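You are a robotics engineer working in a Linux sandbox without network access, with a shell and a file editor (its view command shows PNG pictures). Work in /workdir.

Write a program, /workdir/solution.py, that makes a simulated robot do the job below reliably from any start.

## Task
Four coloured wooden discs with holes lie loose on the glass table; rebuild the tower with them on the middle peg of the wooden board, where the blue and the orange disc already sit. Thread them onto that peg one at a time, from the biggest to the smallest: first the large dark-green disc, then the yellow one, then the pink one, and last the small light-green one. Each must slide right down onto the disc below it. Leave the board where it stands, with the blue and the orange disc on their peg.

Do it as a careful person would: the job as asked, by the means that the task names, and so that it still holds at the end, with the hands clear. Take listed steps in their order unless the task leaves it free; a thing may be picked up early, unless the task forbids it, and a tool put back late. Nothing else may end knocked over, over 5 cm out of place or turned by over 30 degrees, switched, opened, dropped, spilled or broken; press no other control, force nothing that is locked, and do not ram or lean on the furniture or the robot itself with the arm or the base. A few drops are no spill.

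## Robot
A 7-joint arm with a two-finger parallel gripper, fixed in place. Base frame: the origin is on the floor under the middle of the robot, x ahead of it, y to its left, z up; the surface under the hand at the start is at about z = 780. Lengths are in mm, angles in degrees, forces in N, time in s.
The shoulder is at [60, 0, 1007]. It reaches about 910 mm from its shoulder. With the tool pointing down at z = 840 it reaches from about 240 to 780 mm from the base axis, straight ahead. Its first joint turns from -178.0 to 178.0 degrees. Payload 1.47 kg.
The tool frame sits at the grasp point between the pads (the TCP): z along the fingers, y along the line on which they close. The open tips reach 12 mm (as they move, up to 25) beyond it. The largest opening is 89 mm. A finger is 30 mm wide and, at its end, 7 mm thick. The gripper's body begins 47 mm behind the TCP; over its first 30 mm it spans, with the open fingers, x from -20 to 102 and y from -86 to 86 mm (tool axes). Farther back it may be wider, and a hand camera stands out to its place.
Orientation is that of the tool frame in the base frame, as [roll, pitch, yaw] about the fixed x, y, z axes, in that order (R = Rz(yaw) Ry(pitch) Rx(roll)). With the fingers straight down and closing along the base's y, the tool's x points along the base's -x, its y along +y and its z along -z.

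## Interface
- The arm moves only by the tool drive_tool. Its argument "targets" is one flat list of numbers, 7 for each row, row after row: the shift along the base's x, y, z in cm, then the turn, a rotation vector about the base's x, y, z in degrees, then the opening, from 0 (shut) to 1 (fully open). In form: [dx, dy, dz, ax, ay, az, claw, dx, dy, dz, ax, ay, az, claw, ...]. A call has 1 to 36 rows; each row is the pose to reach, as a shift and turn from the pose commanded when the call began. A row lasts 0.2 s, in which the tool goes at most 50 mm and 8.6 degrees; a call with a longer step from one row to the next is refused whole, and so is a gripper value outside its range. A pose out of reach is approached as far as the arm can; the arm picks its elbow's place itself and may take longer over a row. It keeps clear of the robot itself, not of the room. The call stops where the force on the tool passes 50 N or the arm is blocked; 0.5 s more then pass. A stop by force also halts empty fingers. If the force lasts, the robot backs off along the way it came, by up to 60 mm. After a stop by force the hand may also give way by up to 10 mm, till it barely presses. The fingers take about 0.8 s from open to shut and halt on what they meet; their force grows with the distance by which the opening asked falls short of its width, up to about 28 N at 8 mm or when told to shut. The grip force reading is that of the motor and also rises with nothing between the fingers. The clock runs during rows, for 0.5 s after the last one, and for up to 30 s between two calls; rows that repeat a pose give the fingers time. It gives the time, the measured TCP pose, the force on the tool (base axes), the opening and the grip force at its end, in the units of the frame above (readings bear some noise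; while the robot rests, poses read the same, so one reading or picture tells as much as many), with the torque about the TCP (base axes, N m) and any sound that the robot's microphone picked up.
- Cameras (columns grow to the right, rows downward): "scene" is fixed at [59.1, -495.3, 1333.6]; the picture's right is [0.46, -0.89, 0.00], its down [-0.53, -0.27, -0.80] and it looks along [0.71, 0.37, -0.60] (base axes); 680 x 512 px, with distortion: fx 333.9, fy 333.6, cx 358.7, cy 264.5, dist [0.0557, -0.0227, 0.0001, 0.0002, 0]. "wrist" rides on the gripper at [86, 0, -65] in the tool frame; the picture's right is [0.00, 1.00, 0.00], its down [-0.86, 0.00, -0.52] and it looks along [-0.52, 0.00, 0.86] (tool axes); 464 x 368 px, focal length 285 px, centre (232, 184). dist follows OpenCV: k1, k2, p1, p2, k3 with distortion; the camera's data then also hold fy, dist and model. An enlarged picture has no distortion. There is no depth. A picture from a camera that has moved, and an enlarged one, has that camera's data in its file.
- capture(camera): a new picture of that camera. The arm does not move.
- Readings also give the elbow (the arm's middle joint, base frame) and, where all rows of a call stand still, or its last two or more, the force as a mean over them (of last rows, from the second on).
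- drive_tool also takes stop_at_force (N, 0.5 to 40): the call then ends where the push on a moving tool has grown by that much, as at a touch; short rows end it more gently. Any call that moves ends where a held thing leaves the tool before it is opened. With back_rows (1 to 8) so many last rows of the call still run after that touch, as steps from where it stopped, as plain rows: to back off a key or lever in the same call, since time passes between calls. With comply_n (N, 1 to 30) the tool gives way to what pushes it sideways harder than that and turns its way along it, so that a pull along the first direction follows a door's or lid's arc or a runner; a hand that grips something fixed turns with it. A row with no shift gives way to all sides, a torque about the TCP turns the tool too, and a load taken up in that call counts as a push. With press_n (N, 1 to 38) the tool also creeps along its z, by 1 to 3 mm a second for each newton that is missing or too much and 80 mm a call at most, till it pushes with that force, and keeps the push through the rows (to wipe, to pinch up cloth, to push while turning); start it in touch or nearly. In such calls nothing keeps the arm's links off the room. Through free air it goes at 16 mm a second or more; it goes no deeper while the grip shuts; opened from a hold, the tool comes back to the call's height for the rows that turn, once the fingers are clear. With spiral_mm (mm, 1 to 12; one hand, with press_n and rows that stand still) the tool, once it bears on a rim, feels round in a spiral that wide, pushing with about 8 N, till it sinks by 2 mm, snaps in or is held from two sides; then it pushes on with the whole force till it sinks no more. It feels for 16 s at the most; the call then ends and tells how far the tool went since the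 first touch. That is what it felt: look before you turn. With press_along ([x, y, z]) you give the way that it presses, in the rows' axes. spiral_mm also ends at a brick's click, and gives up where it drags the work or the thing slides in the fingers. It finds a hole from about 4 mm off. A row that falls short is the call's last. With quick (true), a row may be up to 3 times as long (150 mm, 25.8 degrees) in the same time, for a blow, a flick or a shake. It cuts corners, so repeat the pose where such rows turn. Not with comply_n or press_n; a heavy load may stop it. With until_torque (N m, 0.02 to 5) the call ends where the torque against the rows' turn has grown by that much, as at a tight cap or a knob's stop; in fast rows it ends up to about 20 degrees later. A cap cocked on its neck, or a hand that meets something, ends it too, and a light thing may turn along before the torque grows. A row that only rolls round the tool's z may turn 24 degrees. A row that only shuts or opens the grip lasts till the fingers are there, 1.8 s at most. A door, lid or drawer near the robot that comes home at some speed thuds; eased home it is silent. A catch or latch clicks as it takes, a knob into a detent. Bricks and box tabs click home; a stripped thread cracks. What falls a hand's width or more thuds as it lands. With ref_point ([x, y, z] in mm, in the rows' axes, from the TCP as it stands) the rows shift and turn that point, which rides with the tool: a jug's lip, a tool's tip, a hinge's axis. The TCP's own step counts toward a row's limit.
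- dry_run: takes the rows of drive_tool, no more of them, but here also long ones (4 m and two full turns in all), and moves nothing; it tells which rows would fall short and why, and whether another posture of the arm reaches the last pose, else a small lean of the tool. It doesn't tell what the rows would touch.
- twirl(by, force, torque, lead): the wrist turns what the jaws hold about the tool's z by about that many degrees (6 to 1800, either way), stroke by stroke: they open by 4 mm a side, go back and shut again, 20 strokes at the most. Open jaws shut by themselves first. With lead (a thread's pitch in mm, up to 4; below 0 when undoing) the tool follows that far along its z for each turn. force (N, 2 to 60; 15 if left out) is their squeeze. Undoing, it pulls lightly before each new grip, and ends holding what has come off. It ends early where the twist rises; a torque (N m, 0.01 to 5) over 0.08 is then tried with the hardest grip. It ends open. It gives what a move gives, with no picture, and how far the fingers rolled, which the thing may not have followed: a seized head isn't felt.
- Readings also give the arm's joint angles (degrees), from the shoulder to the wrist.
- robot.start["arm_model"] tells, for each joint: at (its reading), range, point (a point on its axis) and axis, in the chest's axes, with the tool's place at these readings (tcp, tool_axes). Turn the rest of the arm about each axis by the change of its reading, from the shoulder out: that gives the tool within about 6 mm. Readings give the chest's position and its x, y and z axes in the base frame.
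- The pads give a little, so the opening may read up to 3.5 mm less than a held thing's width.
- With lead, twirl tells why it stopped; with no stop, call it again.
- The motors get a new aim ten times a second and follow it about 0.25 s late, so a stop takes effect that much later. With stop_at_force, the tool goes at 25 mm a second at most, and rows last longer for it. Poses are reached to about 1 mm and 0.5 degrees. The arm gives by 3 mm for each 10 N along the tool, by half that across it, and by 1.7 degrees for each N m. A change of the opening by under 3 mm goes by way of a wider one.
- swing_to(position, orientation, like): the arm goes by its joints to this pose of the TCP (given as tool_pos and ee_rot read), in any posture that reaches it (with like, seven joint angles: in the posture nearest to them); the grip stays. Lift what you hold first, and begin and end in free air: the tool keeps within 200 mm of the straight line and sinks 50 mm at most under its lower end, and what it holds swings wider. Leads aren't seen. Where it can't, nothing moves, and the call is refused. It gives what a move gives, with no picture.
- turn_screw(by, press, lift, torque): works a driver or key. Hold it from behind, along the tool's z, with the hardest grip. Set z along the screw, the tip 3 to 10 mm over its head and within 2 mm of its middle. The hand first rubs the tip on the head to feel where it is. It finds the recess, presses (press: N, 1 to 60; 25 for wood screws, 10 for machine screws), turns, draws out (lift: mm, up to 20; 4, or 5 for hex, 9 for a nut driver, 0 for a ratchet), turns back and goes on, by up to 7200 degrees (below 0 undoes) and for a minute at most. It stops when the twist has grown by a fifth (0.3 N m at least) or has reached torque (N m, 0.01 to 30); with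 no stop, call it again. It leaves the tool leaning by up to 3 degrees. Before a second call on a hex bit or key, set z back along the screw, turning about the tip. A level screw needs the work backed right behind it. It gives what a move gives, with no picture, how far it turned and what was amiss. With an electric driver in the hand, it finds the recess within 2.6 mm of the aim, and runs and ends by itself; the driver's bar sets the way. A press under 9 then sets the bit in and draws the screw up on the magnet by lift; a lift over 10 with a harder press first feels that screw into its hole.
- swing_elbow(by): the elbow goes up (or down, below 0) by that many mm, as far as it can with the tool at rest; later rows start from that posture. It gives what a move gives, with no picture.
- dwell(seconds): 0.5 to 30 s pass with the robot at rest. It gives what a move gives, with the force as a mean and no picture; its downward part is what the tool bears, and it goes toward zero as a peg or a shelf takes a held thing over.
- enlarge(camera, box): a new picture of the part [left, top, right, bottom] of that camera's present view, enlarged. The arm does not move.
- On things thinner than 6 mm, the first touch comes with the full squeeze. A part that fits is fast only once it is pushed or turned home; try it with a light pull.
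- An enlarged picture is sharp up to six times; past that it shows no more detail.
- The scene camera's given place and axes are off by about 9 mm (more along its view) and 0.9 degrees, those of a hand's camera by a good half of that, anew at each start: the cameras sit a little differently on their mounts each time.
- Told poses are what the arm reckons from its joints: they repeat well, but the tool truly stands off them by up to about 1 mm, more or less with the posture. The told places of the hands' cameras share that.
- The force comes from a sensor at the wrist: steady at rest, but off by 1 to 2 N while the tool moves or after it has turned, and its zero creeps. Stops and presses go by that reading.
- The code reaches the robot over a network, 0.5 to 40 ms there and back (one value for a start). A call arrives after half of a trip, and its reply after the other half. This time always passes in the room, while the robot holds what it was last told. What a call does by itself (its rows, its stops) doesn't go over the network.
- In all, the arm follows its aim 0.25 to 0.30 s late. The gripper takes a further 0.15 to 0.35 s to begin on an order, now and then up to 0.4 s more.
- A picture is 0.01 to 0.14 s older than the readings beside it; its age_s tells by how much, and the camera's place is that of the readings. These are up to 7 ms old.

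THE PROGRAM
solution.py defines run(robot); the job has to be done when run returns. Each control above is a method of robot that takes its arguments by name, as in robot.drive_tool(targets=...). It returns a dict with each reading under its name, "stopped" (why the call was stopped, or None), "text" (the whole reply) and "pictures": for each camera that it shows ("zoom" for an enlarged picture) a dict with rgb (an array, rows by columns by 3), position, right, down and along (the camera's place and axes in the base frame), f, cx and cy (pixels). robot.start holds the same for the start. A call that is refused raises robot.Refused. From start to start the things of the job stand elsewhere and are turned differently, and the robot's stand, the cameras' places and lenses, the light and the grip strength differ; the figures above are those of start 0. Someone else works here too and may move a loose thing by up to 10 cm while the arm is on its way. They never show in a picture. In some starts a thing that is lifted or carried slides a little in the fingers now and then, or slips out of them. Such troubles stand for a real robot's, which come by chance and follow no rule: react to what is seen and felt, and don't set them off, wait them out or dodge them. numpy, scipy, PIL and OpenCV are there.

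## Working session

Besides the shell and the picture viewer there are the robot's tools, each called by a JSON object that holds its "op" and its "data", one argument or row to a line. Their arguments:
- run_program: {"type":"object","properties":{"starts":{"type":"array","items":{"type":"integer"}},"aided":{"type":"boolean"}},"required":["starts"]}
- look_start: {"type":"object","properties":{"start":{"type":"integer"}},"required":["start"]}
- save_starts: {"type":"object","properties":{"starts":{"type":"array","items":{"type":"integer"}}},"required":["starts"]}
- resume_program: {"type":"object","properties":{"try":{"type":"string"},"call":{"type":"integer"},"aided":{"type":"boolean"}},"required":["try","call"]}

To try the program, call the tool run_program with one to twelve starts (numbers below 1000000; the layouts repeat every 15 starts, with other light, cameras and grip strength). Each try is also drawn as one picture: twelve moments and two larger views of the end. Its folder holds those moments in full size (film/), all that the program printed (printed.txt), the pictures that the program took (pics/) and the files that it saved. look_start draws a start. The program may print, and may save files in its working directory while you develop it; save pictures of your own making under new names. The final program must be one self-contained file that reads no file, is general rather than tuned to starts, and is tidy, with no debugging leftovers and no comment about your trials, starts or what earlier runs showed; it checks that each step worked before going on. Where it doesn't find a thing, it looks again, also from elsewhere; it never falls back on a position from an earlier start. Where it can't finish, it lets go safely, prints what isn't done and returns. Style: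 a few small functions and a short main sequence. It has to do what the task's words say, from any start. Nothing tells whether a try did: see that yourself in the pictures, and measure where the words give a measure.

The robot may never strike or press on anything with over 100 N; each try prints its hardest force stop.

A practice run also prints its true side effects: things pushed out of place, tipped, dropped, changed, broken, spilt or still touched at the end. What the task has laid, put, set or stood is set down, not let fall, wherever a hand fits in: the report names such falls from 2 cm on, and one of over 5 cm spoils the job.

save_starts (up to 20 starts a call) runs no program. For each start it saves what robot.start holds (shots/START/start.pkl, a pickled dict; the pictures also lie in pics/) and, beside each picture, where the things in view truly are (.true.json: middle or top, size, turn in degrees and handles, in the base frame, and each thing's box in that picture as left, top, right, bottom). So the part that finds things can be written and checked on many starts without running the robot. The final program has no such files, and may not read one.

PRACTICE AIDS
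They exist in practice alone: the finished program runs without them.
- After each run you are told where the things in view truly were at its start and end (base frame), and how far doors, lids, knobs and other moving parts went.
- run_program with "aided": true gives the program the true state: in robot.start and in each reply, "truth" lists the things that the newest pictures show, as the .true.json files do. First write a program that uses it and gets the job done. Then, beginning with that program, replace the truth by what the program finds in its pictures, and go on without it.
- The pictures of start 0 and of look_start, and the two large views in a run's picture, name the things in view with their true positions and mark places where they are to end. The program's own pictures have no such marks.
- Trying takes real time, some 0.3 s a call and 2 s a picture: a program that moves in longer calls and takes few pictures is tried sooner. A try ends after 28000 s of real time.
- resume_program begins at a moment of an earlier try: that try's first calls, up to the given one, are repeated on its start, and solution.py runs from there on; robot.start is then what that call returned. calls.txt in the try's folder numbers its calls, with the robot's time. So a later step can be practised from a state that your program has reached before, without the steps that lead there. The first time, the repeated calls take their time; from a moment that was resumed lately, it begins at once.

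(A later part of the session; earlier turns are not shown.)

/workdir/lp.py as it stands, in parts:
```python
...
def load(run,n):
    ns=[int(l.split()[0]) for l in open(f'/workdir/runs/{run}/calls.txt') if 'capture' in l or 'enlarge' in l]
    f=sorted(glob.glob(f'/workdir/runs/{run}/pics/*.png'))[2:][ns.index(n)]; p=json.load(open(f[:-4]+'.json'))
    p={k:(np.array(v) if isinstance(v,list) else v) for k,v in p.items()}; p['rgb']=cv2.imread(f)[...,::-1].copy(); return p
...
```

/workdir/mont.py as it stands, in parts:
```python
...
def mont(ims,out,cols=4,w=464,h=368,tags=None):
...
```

{"op": "run_program", "data": {
  "starts": [612072,613078,614084,615090,616096,617102,618108,619114,620120,621126,622132,623138]
}}

```text
start 612072: the program ran to its end; ended at 203 s after 139 calls; force stops 0; side effects: none; picture: runs/033_start612072/film.png
truly, at the start (base frame, mm): large green disc middle [736.0, -37.0, 788.0], turned 94.0 degrees; middle peg top [521.0, 75.0, 792.0], turned -92.0 degrees; yellow disc middle [399.0, -100.0, 788.0], turned -145.0 degrees; pink disc middle [517.0, 489.0, 788.0], turned 103.0 degrees; small green disc middle [358.0, 372.0, 788.0], turned -116.0 degrees; orange disc middle [522.0, 76.0, 815.0], turned -73.0 degrees; terminal cover middle [653.0, 317.0, 816.0], turned to -0.0 degrees (shut 0.0, open 85.0); blue disc middle [521.0, 75.0, 800.0], turned -90.0 degrees; wooden peg board middle [521.0, 75.0, 852.0], turned -92.0 degrees; red stop button middle [680.0, 423.0, 869.0], slid to 0.0 (shut 0.0, open 4.0); power unit middle [723.0, 364.0, 818.0], turned -90.0 degrees; black capacitor middle [785.0, 408.0, 863.0], turned -90.0 degrees
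truly, at the end (base frame, mm): large green disc middle [521.0, 75.0, 831.0], turned 35.0 degrees; middle peg top [521.0, 75.0, 792.0], turned -92.0 degrees; yellow disc middle [522.0, 75.0, 846.0], turned 139.0 degrees; pink disc middle [522.0, 75.0, 861.0], turned 52.0 degrees; small green disc middle [522.0, 75.0, 876.0], turned -126.0 degrees; orange disc middle [522.0, 76.0, 815.0], turned -73.0 degrees; blue disc middle [521.0, 75.0, 800.0], turned -90.0 degrees; wooden peg board middle [521.0, 75.0, 852.0], turned -92.0 degrees; terminal cover middle [653.0, 317.0, 816.0], turned to -0.0 degrees (shut 0.0, open 85.0); mains cord middle [773.0, -21.0, 783.0]; red stop button middle [680.0, 423.0, 869.0], slid to 0.0 (shut 0.0, open 4.0)
truly, parts that move: terminal cover turns from 0 (shut) to 85 (open) degrees: -0 at the start, -0 to -0 on the way, -0 at the end; red stop button slides from 0 (shut) to 4 (open) mm: 0 at the start, 0 to 0 on the way, 0 at the end; servo flange turns from 0 (shut) to 360 (open) degrees: 0 at the start, 0 to 0 on the way, 0 at the end
The tower is rebuilt.

start 613078: the program ran to its end; ended at 204 s after 140 calls; force stops 0; side effects: none; picture: runs/033_start613078/film.png
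truly, at the start (base frame, mm): large green disc middle [573.0, 128.0, 788.0], turned -3.0 degrees; middle peg top [471.0, 175.0, 792.0], turned -92.0 degrees; yellow disc middle [378.0, 67.0, 788.0], turned 17.0 degrees; pink disc middle [452.0, 553.0, 788.0], turned 176.0 degrees; small green disc middle [331.0, 458.0, 788.0], turned -169.0 degrees; orange disc middle [472.0, 176.0, 815.0], turned -73.0 degrees
truly, at the end (base frame, mm): large green disc middle [472.0, 176.0, 831.0], turned -98.0 degrees; middle peg top [472.0, 175.0, 792.0], turned -92.0 degrees; yellow disc middle [473.0, 175.0, 846.0], turned -124.0 degrees; pink disc middle [472.0, 175.0, 861.0], turned 119.0 degrees; small green disc middle [472.0, 175.0, 876.0], turned 130.0 degrees; orange disc middle [472.0, 176.0, 815.0], turned -73.0 degrees; blue disc middle [471.0, 175.0, 800.0], turned -90.0 degrees; wooden peg board middle [472.0, 175.0, 852.0], turned -92.0 degrees; terminal cover middle [603.0, 417.0, 816.0], turned to -0.0 degrees (shut 0.0, open 85.0); mains cord middle [723.0, 79.0, 783.0]; red stop button middle [631.0, 523.0, 869.0], slid to 0.0 (shut 0.0, open 4.0)
truly, parts that move: terminal cover turns from 0 (shut) to 85 (open) degrees: -0 at the start, -0 to -0 on the way, -0 at the end; red stop button slides from 0 (shut) to 4 (open) mm: 0 at the start, 0 to 0 on the way, 0 at the end
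The tower is rebuilt.

start 614084: the program ran to its end; ended at 199 s after 145 calls; force stops 0; side effects: none; picture: runs/033_start614084/film.png
truly, at the start (base frame, mm): large green disc middle [610.0, 25.0, 788.0], turned 109.0 degrees; middle peg top [471.0, 175.0, 792.0], turned -92.0 degrees; yellow disc middle [394.0, -85.0, 788.0], turned -109.0 degrees; pink disc middle [459.0, 511.0, 788.0], turned -79.0 degrees; small green disc middle [311.0, 413.0, 788.0], turned -69.0 degrees; orange disc middle [472.0, 176.0, 815.0], turned -73.0 degrees; blue disc middle [471.0, 175.0, 800.0], turned -90.0 degrees; wooden peg board middle [471.0, 175.0, 852.0], turned -92.0 degrees; mains cord middle [723.0, 79.0, 783.0]
truly, at the end (base frame, mm): large green disc middle [472.0, 176.0, 831.0], turned 73.0 degrees; middle peg top [471.0, 175.0, 792.0], turned -92.0 degrees; yellow disc middle [471.0, 176.0, 846.0], turned 161.0 degrees; pink disc middle [472.0, 176.0, 861.0], turned -88.0 degrees; small green disc middle [472.0, 175.0, 876.0], turned -92.0 degrees; orange disc middle [472.0, 176.0, 815.0], turned -73.0 degrees; blue disc middle [471.0, 175.0, 800.0], turned -90.0 degrees; wooden peg board middle [471.0, 175.0, 852.0], turned -92.0 degrees; terminal cover middle [603.0, 417.0, 816.0], turned to -0.0 degrees (shut 0.0, open 85.0); mains cord middle [723.0, 79.0, 783.0]; red stop button middle [631.0, 523.0, 869.0], slid to 0.0 (shut 0.0, open 4.0)
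truly, parts that move: terminal cover turns from 0 (shut) to 85 (open) degrees: -0 at the start, -0 to -0 on the way, -0 at the end; red stop button slides from 0 (shut) to 4 (open) mm: 0 at the start, 0 to 0 on the way, 0 at the end
The tower is rebuilt.

start 615090: the program ran to its end; ended at 198 s after 140 calls; force stops 0; side effects: none; picture: runs/033_start615090/film.png
truly, at the start (base frame, mm): large green disc middle [632.0, -117.0, 788.0], turned -147.0 degrees; middle peg top [521.0, 125.0, 792.0], turned -92.0 degrees; yellow disc middle [348.0, 40.0, 788.0], turned 32.0 degrees; pink disc middle [507.0, 522.0, 788.0], turned -157.0 degrees; small green disc middle [478.0, 399.0, 788.0], turned 42.0 degrees; orange disc middle [522.0, 126.0, 815.0], turned -73.0 degrees; terminal cover middle [653.0, 367.0, 816.0], turned to -0.0 degrees (shut 0.0, open 85.0); blue disc middle [521.0, 125.0, 800.0], turned -90.0 degrees; wooden peg board middle [521.0, 125.0, 852.0], turned -92.0 degrees; red stop button middle [681.0, 473.0, 869.0], slid to 0.0 (shut 0.0, open 4.0); power unit middle [723.0, 414.0, 818.0], turned -90.0 degrees; black capacitor middle [785.0, 458.0, 863.0], turned -90.0 degrees
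truly, at the end (base frame, mm): large green disc middle [522.0, 126.0, 831.0], turned -137.0 degrees; middle peg top [521.0, 125.0, 792.0], turned -92.0 degrees; yellow disc middle [521.0, 125.0, 846.0], turned 133.0 degrees; pink disc middle [522.0, 126.0, 861.0], turned 152.0 degrees; small green disc middle [521.0, 126.0, 876.0], turned -4.0 degrees; orange disc middle [522.0, 126.0, 815.0], turned -73.0 degrees; blue disc middle [521.0, 125.0, 800.0], turned -90.0 degrees; wooden peg board middle [521.0, 125.0, 852.0], turned -92.0 degrees; terminal cover middle [653.0, 367.0, 816.0], turned to -0.0 degrees (shut 0.0, open 85.0); mains cord middle [773.0, 29.0, 783.0]
truly, parts that move: terminal cover turns from 0 (shut) to 85 (open) degrees: -0 at the start, -0 to -0 on the way, -0 at the end; red stop button slides from 0 (shut) to 4 (open) mm: 0 at the start, 0 to 0 on the way, 0 at the end
The tower is rebuilt.

start 616096: the program ran to its end; ended at 183 s after 132 calls; force stops 0; side effects: none; picture: runs/033_start616096/film.png
truly, at the start (base frame, mm): large green disc middle [689.0, -178.0, 788.0], turned 161.0 degrees; middle peg top [571.0, 75.0, 792.0], turned -92.0 degrees; yellow disc middle [494.0, -144.0, 788.0], turned 15.0 degrees; pink disc middle [567.0, 436.0, 788.0], turned -165.0 degrees; small green disc middle [399.0, 296.0, 788.0], turned 131.0 degrees
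truly, at the end (base frame, mm): large green disc middle [571.0, 76.0, 831.0], turned 173.0 degrees; middle peg top [571.0, 75.0, 792.0], turned -92.0 degrees; yellow disc middle [571.0, 75.0, 846.0], turned -19.0 degrees; pink disc middle [571.0, 75.0, 861.0], turned 153.0 degrees; small green disc middle [572.0, 75.0, 876.0], turned 140.0 degrees; orange disc middle [572.0, 76.0, 815.0], turned -73.0 degrees; blue disc middle [571.0, 75.0, 800.0], turned -90.0 degrees; wooden peg board middle [571.0, 75.0, 852.0], turned -92.0 degrees; terminal cover middle [703.0, 317.0, 816.0], turned to -0.0 degrees (shut 0.0, open 85.0); mains cord middle [823.0, -21.0, 783.0]; red stop button middle [731.0, 423.0, 869.0], slid to 0.0 (shut 0.0, open 4.0)
truly, parts that move: terminal cover turns from 0 (shut) to 85 (open) degrees: -0 at the start, -0 to -0 on the way, -0 at the end; red stop button slides from 0 (shut) to 4 (open) mm: 0 at the start, 0 to 0 on the way, 0 at the end
The tower is rebuilt.

start 617102: the program ran to its end; ended at 194 s after 140 calls; force stops 0; side effects: none; picture: runs/033_start617102/film.png
truly, at the start (base frame, mm): large green disc middle [616.0, 30.0, 788.0], turned -160.0 degrees; middle peg top [521.0, 175.0, 792.0], turned -92.0 degrees; yellow disc middle [356.0, 150.0, 788.0], turned -21.0 degrees; pink disc middle [471.0, 548.0, 788.0], turned 59.0 degrees; small green disc middle [449.0, 342.0, 788.0], turned -17.0 degrees
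truly, at the end (base frame, mm): large green disc middle [522.0, 175.0, 831.0], turned 149.0 degrees; middle peg top [521.0, 175.0, 792.0], turned -92.0 degrees; yellow disc middle [521.0, 175.0, 846.0], turned 46.0 degrees; pink disc middle [521.0, 176.0, 861.0], turned 4.0 degrees; small green disc middle [521.0, 175.0, 876.0], turned -61.0 degrees; orange disc middle [522.0, 176.0, 815.0], turned -73.0 degrees; blue disc middle [521.0, 175.0, 800.0], turned -90.0 degrees; wooden peg board middle [521.0, 175.0, 852.0], turned -92.0 degrees; terminal cover middle [653.0, 417.0, 816.0], turned to -0.0 degrees (shut 0.0, open 85.0); mains cord middle [773.0, 79.0, 783.0]; red stop button middle [681.0, 523.0, 869.0], slid to 0.0 (shut 0.0, open 4.0)
truly, parts that move: terminal cover turns from 0 (shut) to 85 (open) degrees: -0 at the start, -0 to -0 on the way, -0 at the end; red stop button slides from 0 (shut) to 4 (open) mm: 0 at the start, 0 to 0 on the way, 0 at the end
The tower is rebuilt.

start 618108: the program ran to its end; ended at 200 s after 146 calls; force stops 0; side effects: none; picture: runs/033_start618108/film.png
truly, at the start (base frame, mm): large green disc middle [658.0, 5.0, 788.0], turned 130.0 degrees; middle peg top [471.0, 175.0, 792.0], turned -92.0 degrees; yellow disc middle [327.0, -32.0, 788.0], turned -154.0 degrees; pink disc middle [423.0, 562.0, 788.0], turned -26.0 degrees; small green disc middle [371.0, 418.0, 788.0], turned 176.0 degrees; orange disc middle [472.0, 176.0, 815.0], turned -73.0 degrees; blue disc middle [471.0, 175.0, 800.0], turned -90.0 degrees; wooden peg board middle [471.0, 175.0, 852.0], turned -92.0 degrees; terminal cover middle [603.0, 417.0, 816.0], turned to -0.0 degrees (shut 0.0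, open 85.0); mains cord middle [723.0, 79.0, 783.0]
truly, at the end (base frame, mm): large green disc middle [472.0, 175.0, 831.0], turned 99.0 degrees; middle peg top [471.0, 175.0, 792.0], turned -92.0 degrees; yellow disc middle [472.0, 175.0, 846.0], turned 90.0 degrees; pink disc middle [471.0, 176.0, 861.0], turned -84.0 degrees; small green disc middle [471.0, 175.0, 876.0], turned 120.0 degrees; orange disc middle [472.0, 176.0, 815.0], turned -73.0 degrees; blue disc middle [471.0, 175.0, 800.0], turned -90.0 degrees; wooden peg board middle [471.0, 175.0, 852.0], turned -92.0 degrees; terminal cover middle [603.0, 417.0, 816.0], turned to -0.0 degrees (shut 0.0, open 85.0); mains cord middle [723.0, 79.0, 783.0]
truly, parts that move: terminal cover turns from 0 (shut) to 85 (open) degrees: -0 at the start, -0 to -0 on the way, -0 at the end; red stop button slides from 0 (shut) to 4 (open) mm: 0 at the start, 0 to 0 on the way, 0 at the end
The tower is rebuilt.

start 619114: the program ran to its end; ended at 197 s after 143 calls; force stops 0; side effects: none; picture: runs/033_start619114/film.png
truly, at the start (base frame, mm): large green disc middle [688.0, -70.0, 788.0], turned 78.0 degrees; middle peg top [471.0, 175.0, 792.0], turned -92.0 degrees; yellow disc middle [349.0, -109.0, 788.0], turned -173.0 degrees; pink disc middle [390.0, 463.0, 788.0], turned 130.0 degrees; small green disc middle [333.0, 331.0, 788.0], turned -174.0 degrees; orange disc middle [472.0, 176.0, 815.0], turned -73.0 degrees
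truly, at the end (base frame, mm): large green disc middle [472.0, 176.0, 831.0], turned 83.0 degrees; middle peg top [471.0, 175.0, 792.0], turned -92.0 degrees; yellow disc middle [471.0, 175.0, 846.0], turned 103.0 degrees; pink disc middle [472.0, 174.0, 861.0], turned 73.0 degrees; small green disc middle [472.0, 176.0, 876.0], turned -168.0 degrees; orange disc middle [472.0, 176.0, 815.0], turned -73.0 degrees; blue disc middle [471.0, 175.0, 800.0], turned -90.0 degrees; wooden peg board middle [471.0, 175.0, 852.0], turned -92.0 degrees; terminal cover middle [603.0, 417.0, 816.0], turned to -0.0 degrees (shut 0.0, open 85.0); mains cord middle [723.0, 79.0, 783.0]; red stop button middle [631.0, 523.0, 869.0], slid to 0.0 (shut 0.0, open 4.0)
truly, parts that move: terminal cover turns from 0 (shut) to 85 (open) degrees: -0 at the start, -0 to -0 on the way, -0 at the end; red stop button slides from 0 (shut) to 4 (open) mm: 0 at the start, 0 to 0 on the way, 0 at the end
The tower is rebuilt.

start 620120: the program ran to its end; ended at 214 s after 143 calls; force stops 0; side effects: none; picture: runs/033_start620120/film.png
truly, at the start (base frame, mm): large green disc middle [634.0, 69.0, 788.0], turned 157.0 degrees; middle peg top [521.0, 125.0, 792.0], turned -92.0 degrees; yellow disc middle [392.0, -65.0, 788.0], turned 163.0 degrees; pink disc middle [500.0, 539.0, 788.0], turned -92.0 degrees; small green disc middle [465.0, 356.0, 788.0], turned 15.0 degrees; orange disc middle [522.0, 126.0, 815.0], turned -73.0 degrees; terminal cover middle [653.0, 367.0, 816.0], turned to -0.0 degrees (shut 0.0, open 85.0); red stop button middle [681.0, 473.0, 869.0], slid to 0.0 (shut 0.0, open 4.0); blue disc middle [521.0, 125.0, 800.0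], turned -90.0 degrees
truly, at the end (base frame, mm): large green disc middle [521.0, 125.0, 831.0], turned 46.0 degrees; middle peg top [521.0, 125.0, 792.0], turned -92.0 degrees; yellow disc middle [521.0, 126.0, 846.0], turned 73.0 degrees; pink disc middle [523.0, 126.0, 861.0], turned -144.0 degrees; small green disc middle [522.0, 125.0, 876.0], turned -24.0 degrees; orange disc middle [522.0, 126.0, 815.0], turned -73.0 degrees; blue disc middle [521.0, 125.0, 800.0], turned -90.0 degrees; wooden peg board middle [521.0, 125.0, 852.0], turned -92.0 degrees; terminal cover middle [653.0, 367.0, 816.0], turned to -0.0 degrees (shut 0.0, open 85.0); mains cord middle [773.0, 29.0, 783.0]; red stop button middle [681.0, 473.0, 869.0], slid to 0.0 (shut 0.0, open 4.0)
truly, parts that move: terminal cover turns from 0 (shut) to 85 (open) degrees: -0 at the start, -0 to -0 on the way, -0 at the end; red stop button slides from 0 (shut) to 4 (open) mm: 0 at the start, 0 to 0 on the way, 0 at the end; servo flange turns from 0 (shut) to 360 (open) degrees: 0 at the start, 0 to 0 on the way, 0 at the end
The tower is rebuilt.

start 621126: the program ran to its end; ended at 205 s after 143 calls; force stops 0; side effects: none; picture: runs/033_start621126/film.png
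truly, at the start (base frame, mm): large green disc middle [680.0, 107.0, 788.0], turned -75.0 degrees; middle peg top [471.0, 175.0, 792.0], turned -92.0 degrees; yellow disc middle [395.0, 19.0, 788.0], turned -25.0 degrees; pink disc middle [430.0, 573.0, 788.0], turned 109.0 degrees; small green disc middle [396.0, 475.0, 788.0], turned -76.0 degrees; red stop button middle [630.0, 523.0, 869.0], slid to 0.0 (shut 0.0, open 4.0); terminal cover middle [603.0, 417.0, 816.0], turned to -0.0 degrees (shut 0.0, open 85.0); orange disc middle [472.0, 176.0, 815.0], turned -73.0 degrees; blue disc middle [471.0, 175.0, 800.0], turned -90.0 degrees; wooden peg board middle [471.0, 175.0, 852.0], turned -92.0 degrees
truly, at the end (base frame, mm): large green disc middle [471.0, 175.0, 831.0], turned -147.0 degrees; middle peg top [471.0, 175.0, 792.0], turned -92.0 degrees; yellow disc middle [472.0, 176.0, 846.0], turned -121.0 degrees; pink disc middle [472.0, 176.0, 861.0], turned 49.0 degrees; small green disc middle [471.0, 176.0, 876.0], turned -134.0 degrees; orange disc middle [472.0, 176.0, 815.0], turned -73.0 degrees; blue disc middle [471.0, 175.0, 800.0], turned -90.0 degrees; wooden peg board middle [471.0, 175.0, 852.0], turned -92.0 degrees; terminal cover middle [603.0, 417.0, 816.0], turned to -0.0 degrees (shut 0.0, open 85.0); mains cord middle [723.0, 79.0, 783.0]; red stop button middle [630.0, 523.0, 869.0], slid to 0.0 (shut 0.0, open 4.0)
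truly, parts that move: red stop button slides from 0 (shut) to 4 (open) mm: 0 at the start, 0 to 0 on the way, 0 at the end; terminal cover turns from 0 (shut) to 85 (open) degrees: -0 at the start, -0 to -0 on the way, -0 at the end
The tower is rebuilt.

start 622132: the program ran to its end; ended at 205 s after 140 calls; force stops 0; side effects: none; picture: runs/033_start622132/film.png
truly, at the start (base frame, mm): large green disc middle [762.0, 18.0, 788.0], turned -63.0 degrees; middle peg top [521.0, 125.0, 792.0], turned -92.0 degrees; yellow disc middle [463.0, -31.0, 788.0], turned 135.0 degrees; pink disc middle [518.0, 454.0, 788.0], turned -145.0 degrees; small green disc middle [446.0, 366.0, 788.0], turned -99.0 degrees; orange disc middle [522.0, 126.0, 815.0], turned -73.0 degrees; blue disc middle [521.0, 125.0, 800.0], turned -90.0 degrees; wooden peg board middle [521.0, 125.0, 852.0], turned -92.0 degrees
truly, at the end (base frame, mm): large green disc middle [521.0, 125.0, 831.0], turned -127.0 degrees; middle peg top [521.0, 125.0, 792.0], turned -92.0 degrees; yellow disc middle [522.0, 125.0, 846.0], turned 68.0 degrees; pink disc middle [522.0, 126.0, 861.0], turned -144.0 degrees; small green disc middle [522.0, 126.0, 876.0], turned -144.0 degrees; orange disc middle [522.0, 126.0, 815.0], turned -73.0 degrees; blue disc middle [521.0, 125.0, 800.0], turned -90.0 degrees; wooden peg board middle [521.0, 125.0, 852.0], turned -92.0 degrees; terminal cover middle [653.0, 367.0, 816.0], turned to -0.0 degrees (shut 0.0, open 85.0); mains cord middle [773.0, 29.0, 783.0]; red stop button middle [681.0, 473.0, 869.0], slid to 0.0 (shut 0.0, open 4.0)
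truly, parts that move: terminal cover turns from 0 (shut) to 85 (open) degrees: -0 at the start, -0 to -0 on the way, -0 at the end; red stop button slides from 0 (shut) to 4 (open) mm: 0 at the start, 0 to 0 on the way, 0 at the end; servo flange turns from 0 (shut) to 360 (open) degrees: 0 at the start, 0 to 0 on the way, 0 at the end
The tower is rebuilt.

start 623138: the program ran to its end; ended at 191 s after 142 calls; force stops 0; side effects: none; picture: runs/033_start623138/film.png
truly, at the start (base frame, mm): large green disc middle [653.0, -53.0, 788.0], turned 159.0 degrees; middle peg top [521.0, 125.0, 792.0], turned -92.0 degrees; yellow disc middle [451.0, -134.0, 788.0], turned -69.0 degrees; pink disc middle [495.0, 455.0, 788.0], turned -109.0 degrees; small green disc middle [413.0, 371.0, 788.0], turned -108.0 degrees; orange disc middle [522.0, 126.0, 815.0], turned -73.0 degrees; blue disc middle [521.0, 125.0, 800.0], turned -90.0 degrees; wooden peg board middle [521.0, 125.0, 852.0], turned -92.0 degrees
truly, at the end (base frame, mm): large green disc middle [522.0, 125.0, 831.0], turned 132.0 degrees; middle peg top [521.0, 125.0, 792.0], turned -92.0 degrees; yellow disc middle [522.0, 126.0, 846.0], turned -119.0 degrees; pink disc middle [521.0, 126.0, 861.0], turned -158.0 degrees; small green disc middle [521.0, 126.0, 876.0], turned -140.0 degrees; orange disc middle [522.0, 126.0, 815.0], turned -73.0 degrees; blue disc middle [521.0, 125.0, 800.0], turned -90.0 degrees; wooden peg board middle [521.0, 125.0, 852.0], turned -92.0 degrees; terminal cover middle [653.0, 367.0, 816.0], turned to -0.0 degrees (shut 0.0, open 85.0); mains cord middle [773.0, 29.0, 783.0]; red stop button middle [681.0, 473.0, 869.0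], slid to 0.0 (shut 0.0, open 4.0)
truly, parts that move: terminal cover turns from 0 (shut) to 85 (open) degrees: -0 at the start, -0 to -0 on the way, -0 at the end; red stop button slides from 0 (shut) to 4 (open) mm: 0 at the start, 0 to 0 on the way, 0 at the end
The tower is rebuilt.
```

View /workdir/runs/033_start617102/film.png

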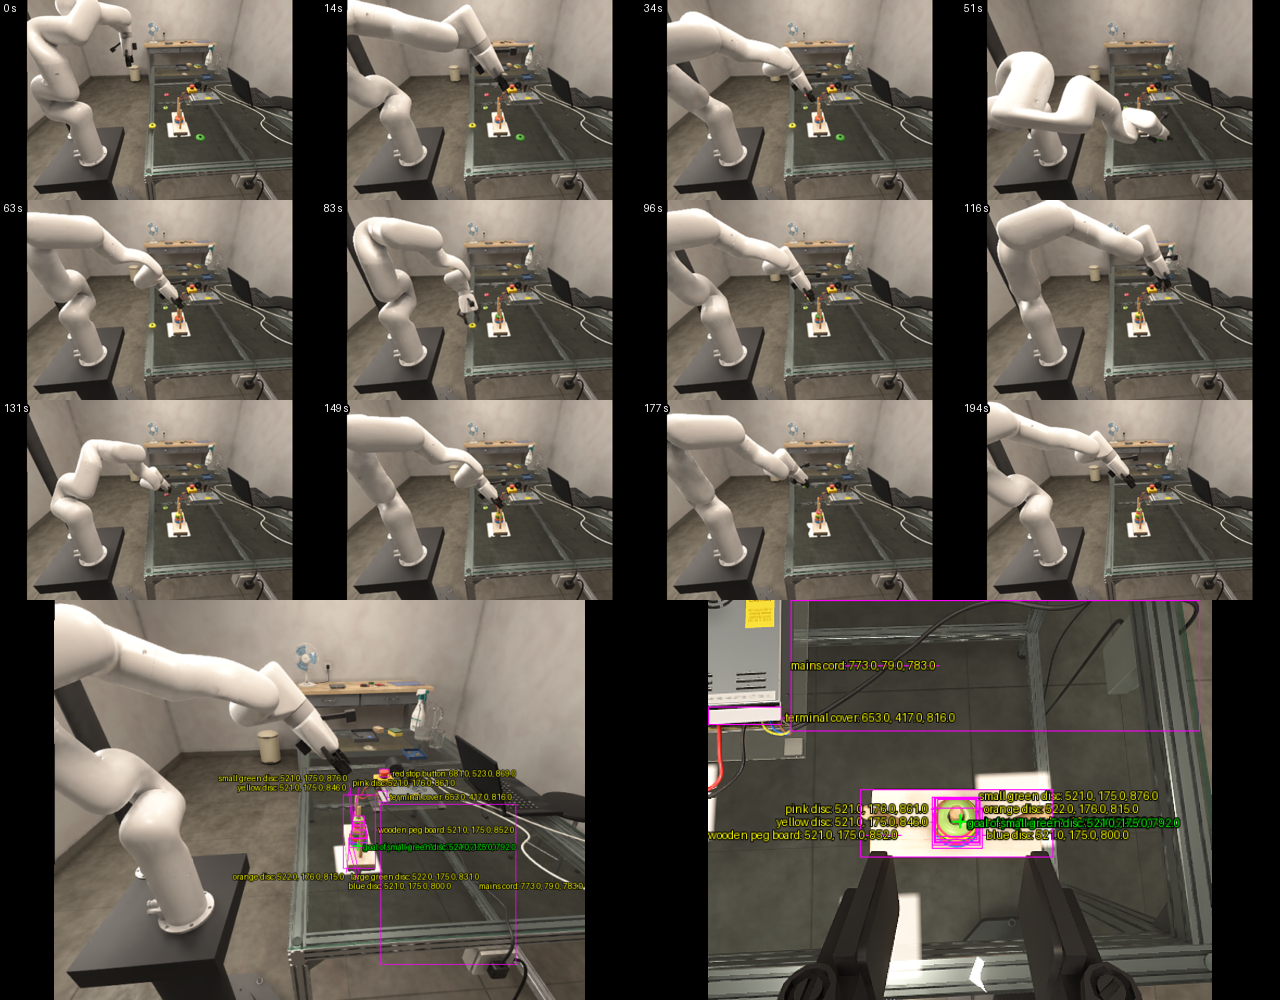

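{"op": "run_program", "data": {
  "starts": [624144,625150,626156,837162,848173,859184,870195,881206,892217,903228,914239,925250]
}}

```text
start 624144: the program ran to its end; ended at 193 s after 140 calls; force stops 0; side effects: none; picture: runs/034_start624144/film.png
truly, at the start (base frame, mm): large green disc middle [720.0, -2.0, 788.0], turned 33.0 degrees; middle peg top [471.0, 175.0, 792.0], turned -92.0 degrees; yellow disc middle [408.0, -39.0, 788.0], turned 102.0 degrees; pink disc middle [438.0, 521.0, 788.0], turned -137.0 degrees; small green disc middle [296.0, 398.0, 788.0], turned 92.0 degrees; orange disc middle [472.0, 176.0, 815.0], turned -73.0 degrees; blue disc middle [471.0, 175.0, 800.0], turned -90.0 degrees; wooden peg board middle [471.0, 175.0, 852.0], turned -92.0 degrees
truly, at the end (base frame, mm): large green disc middle [474.0, 174.0, 831.0], turned 10.0 degrees; middle peg top [472.0, 173.0, 792.0], turned -92.0 degrees; yellow disc middle [472.0, 171.0, 846.0], turned 17.0 degrees; pink disc middle [472.0, 173.0, 861.0], turned 165.0 degrees; small green disc middle [473.0, 173.0, 876.0], turned 82.0 degrees; orange disc middle [473.0, 174.0, 815.0], turned -73.0 degrees; blue disc middle [472.0, 173.0, 800.0], turned -90.0 degrees; wooden peg board middle [472.0, 173.0, 852.0], turned -92.0 degrees; terminal cover middle [603.0, 417.0, 816.0], turned to -0.0 degrees (shut 0.0, open 85.0); mains cord middle [723.0, 79.0, 783.0]
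truly, parts that move: terminal cover turns from 0 (shut) to 85 (open) degrees: -0 at the start, -0 to -0 on the way, -0 at the end; red stop button slides from 0 (shut) to 4 (open) mm: 0 at the start, 0 to 0 on the way, 0 at the end; servo flange turns from 0 (shut) to 360 (open) degrees: 0 at the start, 0 to 0 on the way, 0 at the end
The tower is rebuilt.

start 625150: the program ran to its end; ended at 181 s after 136 calls; force stops 0; side effects: none; picture: runs/034_start625150/film.png
truly, at the start (base frame, mm): large green disc middle [667.0, 99.0, 788.0], turned 155.0 degrees; middle peg top [571.0, 125.0, 792.0], turned -92.0 degrees; yellow disc middle [532.0, -58.0, 788.0], turned 154.0 degrees; pink disc middle [555.0, 501.0, 788.0], turned -59.0 degrees; small green disc middle [440.0, 285.0, 788.0], turned -109.0 degrees; orange disc middle [572.0, 126.0, 815.0], turned -73.0 degrees; blue disc middle [571.0, 125.0, 800.0], turned -90.0 degrees; wooden peg board middle [571.0, 125.0, 852.0], turned -92.0 degrees
truly, at the end (base frame, mm): large green disc middle [571.0, 125.0, 831.0], turned 54.0 degrees; middle peg top [571.0, 125.0, 792.0], turned -92.0 degrees; yellow disc middle [570.0, 125.0, 846.0], turned 114.0 degrees; pink disc middle [571.0, 125.0, 861.0], turned -106.0 degrees; small green disc middle [571.0, 124.0, 876.0], turned -103.0 degrees; orange disc middle [572.0, 125.0, 815.0], turned -73.0 degrees; blue disc middle [571.0, 124.0, 800.0], turned -90.0 degrees; wooden peg board middle [571.0, 125.0, 852.0], turned -92.0 degrees; terminal cover middle [703.0, 367.0, 816.0], turned to -0.0 degrees (shut 0.0, open 85.0); mains cord middle [823.0, 29.0, 783.0]
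truly, parts that move: terminal cover turns from 0 (shut) to 85 (open) degrees: -0 at the start, -0 to -0 on the way, -0 at the end; red stop button slides from 0 (shut) to 4 (open) mm: 0 at the start, 0 to 0 on the way, 0 at the end
The tower is rebuilt.

start 626156: the program ran to its end; ended at 235 s after 166 calls; force stops 0; side effects: none; picture: runs/034_start626156/film.png
truly, at the start (base frame, mm): large green disc middle [724.0, -73.0, 788.0], turned -139.0 degrees; middle peg top [521.0, 175.0, 792.0], turned -92.0 degrees; yellow disc middle [373.0, -84.0, 788.0], turned 80.0 degrees; pink disc middle [514.0, 475.0, 788.0], turned -139.0 degrees; small green disc middle [433.0, 426.0, 788.0], turned -102.0 degrees; orange disc middle [522.0, 176.0, 815.0], turned -73.0 degrees
truly, at the end (base frame, mm): large green disc middle [520.0, 175.0, 831.0], turned -135.0 degrees; middle peg top [521.0, 175.0, 792.0], turned -92.0 degrees; yellow disc middle [520.0, 176.0, 846.0], turned -10.0 degrees; pink disc middle [520.0, 176.0, 861.0], turned -170.0 degrees; small green disc middle [521.0, 176.0, 876.0], turned 144.0 degrees; orange disc middle [521.0, 176.0, 815.0], turned -73.0 degrees; blue disc middle [521.0, 175.0, 800.0], turned -90.0 degrees; wooden peg board middle [521.0, 175.0, 852.0], turned -92.0 degrees; terminal cover middle [653.0, 417.0, 816.0], turned to -0.0 degrees (shut 0.0, open 85.0); mains cord middle [773.0, 79.0, 783.0]; red stop button middle [681.0, 523.0, 869.0], slid to 0.0 (shut 0.0, open 4.0)
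truly, parts that move: terminal cover turns from 0 (shut) to 85 (open) degrees: -0 at the start, -0 to -0 on the way, -0 at the end; red stop button slides from 0 (shut) to 4 (open) mm: 0 at the start, 0 to 0 on the way, 0 at the end
Trying again: the light-green disc has tipped in the fingers or left them
The tower is rebuilt.

start 837162: the program ran to its end; ended at 203 s after 142 calls; force stops 0; side effects: none; picture: runs/034_start837162/film.png
truly, at the start (base frame, mm): large green disc middle [736.0, -37.0, 788.0], turned 94.0 degrees; middle peg top [521.0, 75.0, 792.0], turned -92.0 degrees; yellow disc middle [399.0, -100.0, 788.0], turned -145.0 degrees; pink disc middle [517.0, 489.0, 788.0], turned 103.0 degrees; small green disc middle [358.0, 372.0, 788.0], turned -116.0 degrees; orange disc middle [522.0, 76.0, 815.0], turned -73.0 degrees; blue disc middle [521.0, 75.0, 800.0], turned -90.0 degrees; wooden peg board middle [521.0, 75.0, 852.0], turned -92.0 degrees
truly, at the end (base frame, mm): large green disc middle [522.0, 76.0, 831.0], turned 27.0 degrees; middle peg top [521.0, 75.0, 792.0], turned -92.0 degrees; yellow disc middle [522.0, 76.0, 846.0], turned 135.0 degrees; pink disc middle [522.0, 75.0, 861.0], turned 53.0 degrees; small green disc middle [521.0, 75.0, 876.0], turned -125.0 degrees; orange disc middle [522.0, 76.0, 815.0], turned -73.0 degrees; blue disc middle [521.0, 75.0, 800.0], turned -90.0 degrees; wooden peg board middle [521.0, 75.0, 852.0], turned -92.0 degrees; terminal cover middle [653.0, 317.0, 816.0], turned to -0.0 degrees (shut 0.0, open 85.0); mains cord middle [773.0, -21.0, 783.0]; red stop button middle [680.0, 423.0, 869.0], slid to 0.0 (shut 0.0, open 4.0)
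truly, parts that move: terminal cover turns from 0 (shut) to 85 (open) degrees: -0 at the start, -0 to -0 on the way, -0 at the end; red stop button slides from 0 (shut) to 4 (open) mm: 0 at the start, 0 to 0 on the way, 0 at the end; servo flange turns from 0 (shut) to 360 (open) degrees: 0 at the start, 0 to 0 on the way, 0 at the end
The tower is rebuilt.

start 848173: the program ran to its end; ended at 202 s after 140 calls; force stops 0; side effects: none; picture: runs/034_start848173/film.png
truly, at the start (base frame, mm): large green disc middle [573.0, 128.0, 788.0], turned -3.0 degrees; middle peg top [471.0, 175.0, 792.0], turned -92.0 degrees; yellow disc middle [378.0, 67.0, 788.0], turned 17.0 degrees; pink disc middle [452.0, 553.0, 788.0], turned 176.0 degrees; small green disc middle [331.0, 458.0, 788.0], turned -169.0 degrees
truly, at the end (base frame, mm): large green disc middle [471.0, 176.0, 831.0], turned -94.0 degrees; middle peg top [471.0, 175.0, 792.0], turned -92.0 degrees; yellow disc middle [471.0, 175.0, 846.0], turned -116.0 degrees; pink disc middle [472.0, 177.0, 861.0], turned 119.0 degrees; small green disc middle [472.0, 175.0, 876.0], turned 131.0 degrees; orange disc middle [472.0, 176.0, 815.0], turned -73.0 degrees; blue disc middle [471.0, 175.0, 800.0], turned -90.0 degrees; wooden peg board middle [471.0, 175.0, 852.0], turned -92.0 degrees; terminal cover middle [603.0, 417.0, 816.0], turned to -0.0 degrees (shut 0.0, open 85.0); mains cord middle [723.0, 79.0, 783.0]; red stop button middle [631.0, 523.0, 869.0], slid to 0.0 (shut 0.0, open 4.0)
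truly, parts that move: terminal cover turns from 0 (shut) to 85 (open) degrees: -0 at the start, -0 to -0 on the way, -0 at the end; red stop button slides from 0 (shut) to 4 (open) mm: 0 at the start, 0 to 0 on the way, 0 at the end; servo flange turns from 0 (shut) to 360 (open) degrees: 0 at the start, 0 to 0 on the way, 0 at the end
The tower is rebuilt.

start 859184: the program ran to its end; ended at 198 s after 142 calls; force stops 0; side effects: none; picture: runs/034_start859184/film.png
truly, at the start (base frame, mm): large green disc middle [610.0, 25.0, 788.0], turned 109.0 degrees; middle peg top [471.0, 175.0, 792.0], turned -92.0 degrees; yellow disc middle [394.0, -85.0, 788.0], turned -109.0 degrees; pink disc middle [459.0, 511.0, 788.0], turned -79.0 degrees; small green disc middle [311.0, 413.0, 788.0], turned -69.0 degrees; orange disc middle [472.0, 176.0, 815.0], turned -73.0 degrees; blue disc middle [471.0, 175.0, 800.0], turned -90.0 degrees; wooden peg board middle [471.0, 175.0, 852.0], turned -92.0 degrees; mains cord middle [723.0, 79.0, 783.0]
truly, at the end (base frame, mm): large green disc middle [472.0, 175.0, 831.0], turned 75.0 degrees; middle peg top [471.0, 175.0, 792.0], turned -92.0 degrees; yellow disc middle [472.0, 175.0, 846.0], turned 174.0 degrees; pink disc middle [472.0, 175.0, 861.0], turned -88.0 degrees; small green disc middle [472.0, 175.0, 876.0], turned -92.0 degrees; orange disc middle [472.0, 176.0, 815.0], turned -73.0 degrees; blue disc middle [471.0, 175.0, 800.0], turned -90.0 degrees; wooden peg board middle [471.0, 175.0, 852.0], turned -92.0 degrees; terminal cover middle [603.0, 417.0, 816.0], turned to -0.0 degrees (shut 0.0, open 85.0); mains cord middle [723.0, 79.0, 783.0]; red stop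 button middle [631.0, 523.0, 869.0], slid to 0.0 (shut 0.0, open 4.0)
truly, parts that move: terminal cover turns from 0 (shut) to 85 (open) degrees: -0 at the start, -0 to -0 on the way, -0 at the end; red stop button slides from 0 (shut) to 4 (open) mm: 0 at the start, 0 to 0 on the way, 0 at the end
The tower is rebuilt.

start 870195: the program ran to its end; ended at 240 s after 168 calls; force stops 0; side effects: none; picture: runs/034_start870195/film.png
truly, at the start (base frame, mm): large green disc middle [632.0, -117.0, 788.0], turned -147.0 degrees; middle peg top [521.0, 125.0, 792.0], turned -92.0 degrees; yellow disc middle [348.0, 40.0, 788.0], turned 32.0 degrees; pink disc middle [507.0, 522.0, 788.0], turned -157.0 degrees; small green disc middle [478.0, 399.0, 788.0], turned 42.0 degrees; orange disc middle [522.0, 126.0, 815.0], turned -73.0 degrees; blue disc middle [521.0, 125.0, 800.0], turned -90.0 degrees; wooden peg board middle [521.0, 125.0, 852.0], turned -92.0 degrees
truly, at the end (base frame, mm): large green disc middle [521.0, 126.0, 831.0], turned -137.0 degrees; middle peg top [521.0, 125.0, 792.0], turned -92.0 degrees; yellow disc middle [521.0, 125.0, 846.0], turned 133.0 degrees; pink disc middle [521.0, 125.0, 861.0], turned 163.0 degrees; small green disc middle [520.0, 124.0, 876.0], turned -18.0 degrees; orange disc middle [522.0, 126.0, 815.0], turned -73.0 degrees; blue disc middle [521.0, 125.0, 800.0], turned -90.0 degrees; wooden peg board middle [521.0, 125.0, 852.0], turned -92.0 degrees; terminal cover middle [653.0, 367.0, 816.0], turned to -0.0 degrees (shut 0.0, open 85.0); mains cord middle [773.0, 29.0, 783.0]; red stop button middle [681.0, 473.0, 869.0], slid to 0.0 (shut 0.0, open 4.0)
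truly, parts that move: terminal cover turns from 0 (shut) to 85 (open) degrees: -0 at the start, -0 to -0 on the way, -0 at the end; red stop button slides from 0 (shut) to 4 (open) mm: 0 at the start, 0 to 0 on the way, 0 at the end
Trying again: the light-green disc has tipped in the fingers or left them
The tower is rebuilt.

start 881206: the program ran to its end; ended at 182 s after 137 calls; force stops 0; side effects: none; picture: runs/034_start881206/film.png
truly, at the start (base frame, mm): large green disc middle [689.0, -178.0, 788.0], turned 161.0 degrees; middle peg top [571.0, 75.0, 792.0], turned -92.0 degrees; yellow disc middle [494.0, -144.0, 788.0], turned 15.0 degrees; pink disc middle [567.0, 436.0, 788.0], turned -165.0 degrees; small green disc middle [399.0, 296.0, 788.0], turned 131.0 degrees; orange disc middle [572.0, 76.0, 815.0], turned -73.0 degrees; blue disc middle [571.0, 75.0, 800.0], turned -90.0 degrees; wooden peg board middle [571.0, 75.0, 852.0], turned -92.0 degrees; terminal cover middle [703.0, 317.0, 816.0], turned to -0.0 degrees (shut 0.0, open 85.0)
truly, at the end (base frame, mm): large green disc middle [572.0, 75.0, 831.0], turned 165.0 degrees; middle peg top [571.0, 75.0, 792.0], turned -92.0 degrees; yellow disc middle [571.0, 76.0, 846.0], turned -22.0 degrees; pink disc middle [572.0, 74.0, 861.0], turned 153.0 degrees; small green disc middle [571.0, 75.0, 876.0], turned 139.0 degrees; orange disc middle [572.0, 76.0, 815.0], turned -73.0 degrees; blue disc middle [571.0, 75.0, 800.0], turned -90.0 degrees; wooden peg board middle [571.0, 75.0, 852.0], turned -92.0 degrees; terminal cover middle [703.0, 317.0, 816.0], turned to -0.0 degrees (shut 0.0, open 85.0); mains cord middle [823.0, -21.0, 783.0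]; red stop button middle [731.0, 423.0, 869.0], slid to 0.0 (shut 0.0, open 4.0)
truly, parts that move: terminal cover turns from 0 (shut) to 85 (open) degrees: -0 at the start, -0 to -0 on the way, -0 at the end; red stop button slides from 0 (shut) to 4 (open) mm: 0 at the start, 0 to 0 on the way, 0 at the end
The tower is rebuilt.

start 892217: the program ran to its end; ended at 191 s after 139 calls; force stops 0; side effects: none; picture: runs/034_start892217/film.png
truly, at the start (base frame, mm): large green disc middle [616.0, 30.0, 788.0], turned -160.0 degrees; middle peg top [521.0, 175.0, 792.0], turned -92.0 degrees; yellow disc middle [356.0, 150.0, 788.0], turned -21.0 degrees; pink disc middle [471.0, 548.0, 788.0], turned 59.0 degrees; small green disc middle [449.0, 342.0, 788.0], turned -17.0 degrees; orange disc middle [522.0, 176.0, 815.0], turned -73.0 degrees; blue disc middle [521.0, 175.0, 800.0], turned -90.0 degrees; wooden peg board middle [521.0, 175.0, 852.0], turned -92.0 degrees; mains cord middle [773.0, 79.0, 783.0]; terminal cover middle [653.0, 417.0, 816.0], turned to -0.0 degrees (shut 0.0, open 85.0)
truly, at the end (base frame, mm): large green disc middle [521.0, 175.0, 831.0], turned 150.0 degrees; middle peg top [521.0, 175.0, 792.0], turned -92.0 degrees; yellow disc middle [521.0, 176.0, 846.0], turned 43.0 degrees; pink disc middle [521.0, 176.0, 861.0], turned 14.0 degrees; small green disc middle [522.0, 176.0, 876.0], turned -61.0 degrees; orange disc middle [522.0, 176.0, 815.0], turned -73.0 degrees; blue disc middle [521.0, 175.0, 800.0], turned -90.0 degrees; wooden peg board middle [521.0, 175.0, 852.0], turned -92.0 degrees; terminal cover middle [653.0, 417.0, 816.0], turned to -0.0 degrees (shut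 0.0, open 85.0); mains cord middle [773.0, 79.0, 783.0]; red stop button middle [681.0, 523.0, 869.0], slid to 0.0 (shut 0.0, open 4.0)
truly, parts that move: terminal cover turns from 0 (shut) to 85 (open) degrees: -0 at the start, -0 to -0 on the way, -0 at the end; red stop button slides from 0 (shut) to 4 (open) mm: 0 at the start, 0 to 0 on the way, 0 at the end
The tower is rebuilt.

start 903228: the program ran to its end; ended at 250 s after 171 calls; force stops 0; side effects: none; picture: runs/034_start903228/film.png
truly, at the start (base frame, mm): large green disc middle [658.0, 5.0, 788.0], turned 130.0 degrees; middle peg top [471.0, 175.0, 792.0], turned -92.0 degrees; yellow disc middle [327.0, -32.0, 788.0], turned -154.0 degrees; pink disc middle [423.0, 562.0, 788.0], turned -26.0 degrees; small green disc middle [371.0, 418.0, 788.0], turned 176.0 degrees; orange disc middle [472.0, 176.0, 815.0], turned -73.0 degrees; blue disc middle [471.0, 175.0, 800.0], turned -90.0 degrees; wooden peg board middle [471.0, 175.0, 852.0], turned -92.0 degrees; mains cord middle [723.0, 79.0, 783.0]
truly, at the end (base frame, mm): large green disc middle [472.0, 176.0, 831.0], turned 100.0 degrees; middle peg top [471.0, 176.0, 792.0], turned -92.0 degrees; yellow disc middle [471.0, 176.0, 846.0], turned 106.0 degrees; pink disc middle [472.0, 176.0, 861.0], turned -77.0 degrees; small green disc middle [472.0, 177.0, 876.0], turned 134.0 degrees; orange disc middle [472.0, 176.0, 815.0], turned -73.0 degrees; blue disc middle [471.0, 175.0, 800.0], turned -90.0 degrees; wooden peg board middle [471.0, 176.0, 852.0], turned -92.0 degrees; terminal cover middle [603.0, 417.0, 816.0], turned to -0.0 degrees (shut 0.0, open 85.0); mains cord middle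 [723.0, 79.0, 783.0]; red stop button middle [631.0, 523.0, 869.0], slid to 0.0 (shut 0.0, open 4.0)
truly, parts that move: terminal cover turns from 0 (shut) to 85 (open) degrees: -0 at the start, -0 to -0 on the way, -0 at the end; red stop button slides from 0 (shut) to 4 (open) mm: 0 at the start, 0 to 0 on the way, 0 at the end; servo flange turns from 0 (shut) to 360 (open) degrees: 0 at the start, 0 to 0 on the way, 0 at the end
Trying again: the light-green disc has tipped in the fingers or left them
The tower is rebuilt.

start 914239: the program ran to its end; ended at 191 s after 140 calls; force stops 0; side effects: none; picture: runs/034_start914239/film.png
truly, at the start (base frame, mm): large green disc middle [688.0, -70.0, 788.0], turned 78.0 degrees; middle peg top [471.0, 175.0, 792.0], turned -92.0 degrees; yellow disc middle [349.0, -109.0, 788.0], turned -173.0 degrees; pink disc middle [390.0, 463.0, 788.0], turned 130.0 degrees; small green disc middle [333.0, 331.0, 788.0], turned -174.0 degrees; orange disc middle [472.0, 176.0, 815.0], turned -73.0 degrees; terminal cover middle [603.0, 417.0, 816.0], turned to -0.0 degrees (shut 0.0, open 85.0); blue disc middle [471.0, 175.0, 800.0], turned -90.0 degrees; wooden peg board middle [471.0, 175.0, 852.0], turned -92.0 degrees; red stop button middle [631.0, 523.0, 869.0], slid to 0.0 (shut 0.0, open 4.0)
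truly, at the end (base frame, mm): large green disc middle [472.0, 176.0, 831.0], turned 83.0 degrees; middle peg top [471.0, 175.0, 792.0], turned -92.0 degrees; yellow disc middle [471.0, 176.0, 846.0], turned 103.0 degrees; pink disc middle [472.0, 175.0, 861.0], turned 72.0 degrees; small green disc middle [472.0, 175.0, 876.0], turned -168.0 degrees; orange disc middle [472.0, 176.0, 815.0], turned -73.0 degrees; blue disc middle [471.0, 175.0, 800.0], turned -90.0 degrees; wooden peg board middle [471.0, 175.0, 852.0], turned -92.0 degrees; terminal cover middle [603.0, 417.0, 816.0], turned to -0.0 degrees (shut 0.0, open 85.0); mains cord middle [723.0, 79.0, 783.0]
truly, parts that move: terminal cover turns from 0 (shut) to 85 (open) degrees: -0 at the start, -0 to -0 on the way, -0 at the end; red stop button slides from 0 (shut) to 4 (open) mm: 0 at the start, 0 to 0 on the way, 0 at the end
The tower is rebuilt.

start 925250: the program ran to its end; ended at 217 s after 150 calls; force stops 0; side effects: none; picture: runs/034_start925250/film.png
truly, at the start (base frame, mm): large green disc middle [634.0, 69.0, 788.0], turned 157.0 degrees; middle peg top [521.0, 125.0, 792.0], turned -92.0 degrees; yellow disc middle [392.0, -65.0, 788.0], turned 163.0 degrees; pink disc middle [500.0, 539.0, 788.0], turned -92.0 degrees; small green disc middle [465.0, 356.0, 788.0], turned 15.0 degrees
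truly, at the end (base frame, mm): large green disc middle [521.0, 127.0, 831.0], turned 44.0 degrees; middle peg top [521.0, 126.0, 792.0], turned -93.0 degrees; yellow disc middle [521.0, 126.0, 846.0], turned 74.0 degrees; pink disc middle [521.0, 126.0, 861.0], turned -144.0 degrees; small green disc middle [521.0, 126.0, 876.0], turned -29.0 degrees; orange disc middle [521.0, 127.0, 815.0], turned -73.0 degrees; blue disc middle [520.0, 126.0, 800.0], turned -90.0 degrees; wooden peg board middle [521.0, 126.0, 852.0], turned -93.0 degrees; terminal cover middle [653.0, 367.0, 816.0], turned to -0.0 degrees (shut 0.0, open 85.0); mains cord middle [773.0, 29.0, 783.0]; red stop button middle [681.0, 473.0, 869.0], slid to 0.0 (shut 0.0, open 4.0)
truly, parts that move: terminal cover turns from 0 (shut) to 85 (open) degrees: -0 at the start, -0 to -0 on the way, -0 at the end; red stop button slides from 0 (shut) to 4 (open) mm: 0 at the start, 0 to 0 on the way, 0 at the end; servo flange turns from 0 (shut) to 360 (open) degrees: 0 at the start, 0 to 0 on the way, 0 at the end
Trying again: the yellow disc was not felt to meet the tower
The tower is rebuilt.
```

```bash
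cd /workdir && sed -n 66,92p runs/034_start925250/calls.txt | tr '\n' ';'; echo; for s in 626156 870195 903228; do tail -52 runs/034_start$s/calls.txt | head -28 | tr '\n' ';'; echo; done; python -c "
from lp import *; from mont import mont
ims=[];tags=[]
r='034_start925250'
ns=[int(l.split()[0]) for l in open(f'runs/{r}/calls.txt') if 'capture' in l or 'enlarge' in l]
for n in [n for n in ns if 66<=n<=90][:5]:
    p=load(r,n); ims.append(p['rgb']); tags.append(r[-4:]+' '+str(n))
for s in (626156,870195,903228):
    r=f'034_start{s}'; ns=[int(l.split()[0]) for l in open(f'runs/{r}/calls.txt') if 'enlarge' in l]
    for n in ns[-10:-5]: ims.append(load(r,n)['rgb']); tags.append(r[-4:]+' '+str(n))
mont(ims,'m.png',cols=5,w=280,h=222,tags=tags)
"
```

```text
66 104.6 s drive_tool;67 106.5 s drive_tool;68 108.5 s drive_tool;69 109.5 s swing_elbow;70 113.1 s drive_tool;71 113.1 s enlarge;72 113.2 s capture;73 114.2 s drive_tool;74 114.2 s enlarge;75 115.7 s drive_tool;76 115.7 s enlarge;77 119.3 s drive_tool;78 122.1 s drive_tool;79 123.2 s drive_tool;80 124.3 s drive_tool;81 125.6 s drive_tool;82 126.4 s drive_tool;83 127.7 s drive_tool;84 129.5 s drive_tool;85 130.7 s drive_tool;86 131.6 s drive_tool;87 131.7 s enlarge;88 133.4 s drive_tool;89 133.5 s capture;90 134.6 s swing_elbow;91 136.7 s drive_tool;92 136.8 s capture;
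115 163.3 s drive_tool;116 165.2 s drive_tool;117 165.9 s drive_tool;118 167.2 s drive_tool;119 169.2 s drive_tool;120 170.0 s swing_elbow;121 172.5 s drive_tool;122 172.5 s enlarge;123 172.6 s capture;124 173.5 s drive_tool;125 174.2 s drive_tool;126 175.1 s swing_elbow;127 177.7 s drive_tool;128 184.3 s drive_tool;129 190.8 s drive_tool;130 192.2 s drive_tool;131 194.1 s drive_tool;132 195.0 s drive_tool;133 195.9 s swing_elbow;134 198.2 s drive_tool;135 198.2 s enlarge;136 199.1 s swing_elbow;137 201.6 s drive_tool;138 201.6 s capture;139 201.7 s enlarge;140 202.5 s drive_tool;141 202.5 s capture;142 202.5 s enlarge;
117 161.3 s drive_tool;118 167.2 s drive_tool;119 167.3 s enlarge;120 169.0 s drive_tool;121 170.8 s drive_tool;122 171.5 s drive_tool;123 173.4 s drive_tool;124 175.3 s drive_tool;125 176.1 s swing_elbow;126 178.5 s drive_tool;127 178.5 s enlarge;128 178.5 s capture;129 179.5 s drive_tool;130 180.2 s drive_tool;131 181.0 s swing_elbow;132 183.4 s drive_tool;133 189.9 s drive_tool;134 196.8 s drive_tool;135 198.2 s drive_tool;136 200.1 s drive_tool;137 201.2 s drive_tool;138 202.1 s swing_elbow;139 204.4 s drive_tool;140 204.4 s enlarge;141 205.4 s swing_elbow;142 207.7 s drive_tool;143 207.7 s capture;144 207.8 s enlarge;
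120 174.6 s drive_tool;121 176.5 s drive_tool;122 177.2 s drive_tool;123 179.1 s drive_tool;124 181.1 s drive_tool;125 181.9 s swing_elbow;126 184.5 s drive_tool;127 184.5 s enlarge;128 184.6 s capture;129 185.5 s drive_tool;130 185.6 s enlarge;131 187.0 s drive_tool;132 187.7 s drive_tool;133 188.5 s drive_tool;134 189.3 s swing_elbow;135 191.8 s drive_tool;136 198.4 s drive_tool;137 204.7 s drive_tool;138 206.0 s drive_tool;139 208.0 s drive_tool;140 209.1 s drive_tool;141 210.0 s swing_elbow;142 212.5 s drive_tool;143 212.6 s enlarge;144 213.6 s swing_elbow;145 216.2 s drive_tool;146 216.2 s capture;147 216.3 s enlarge;
```

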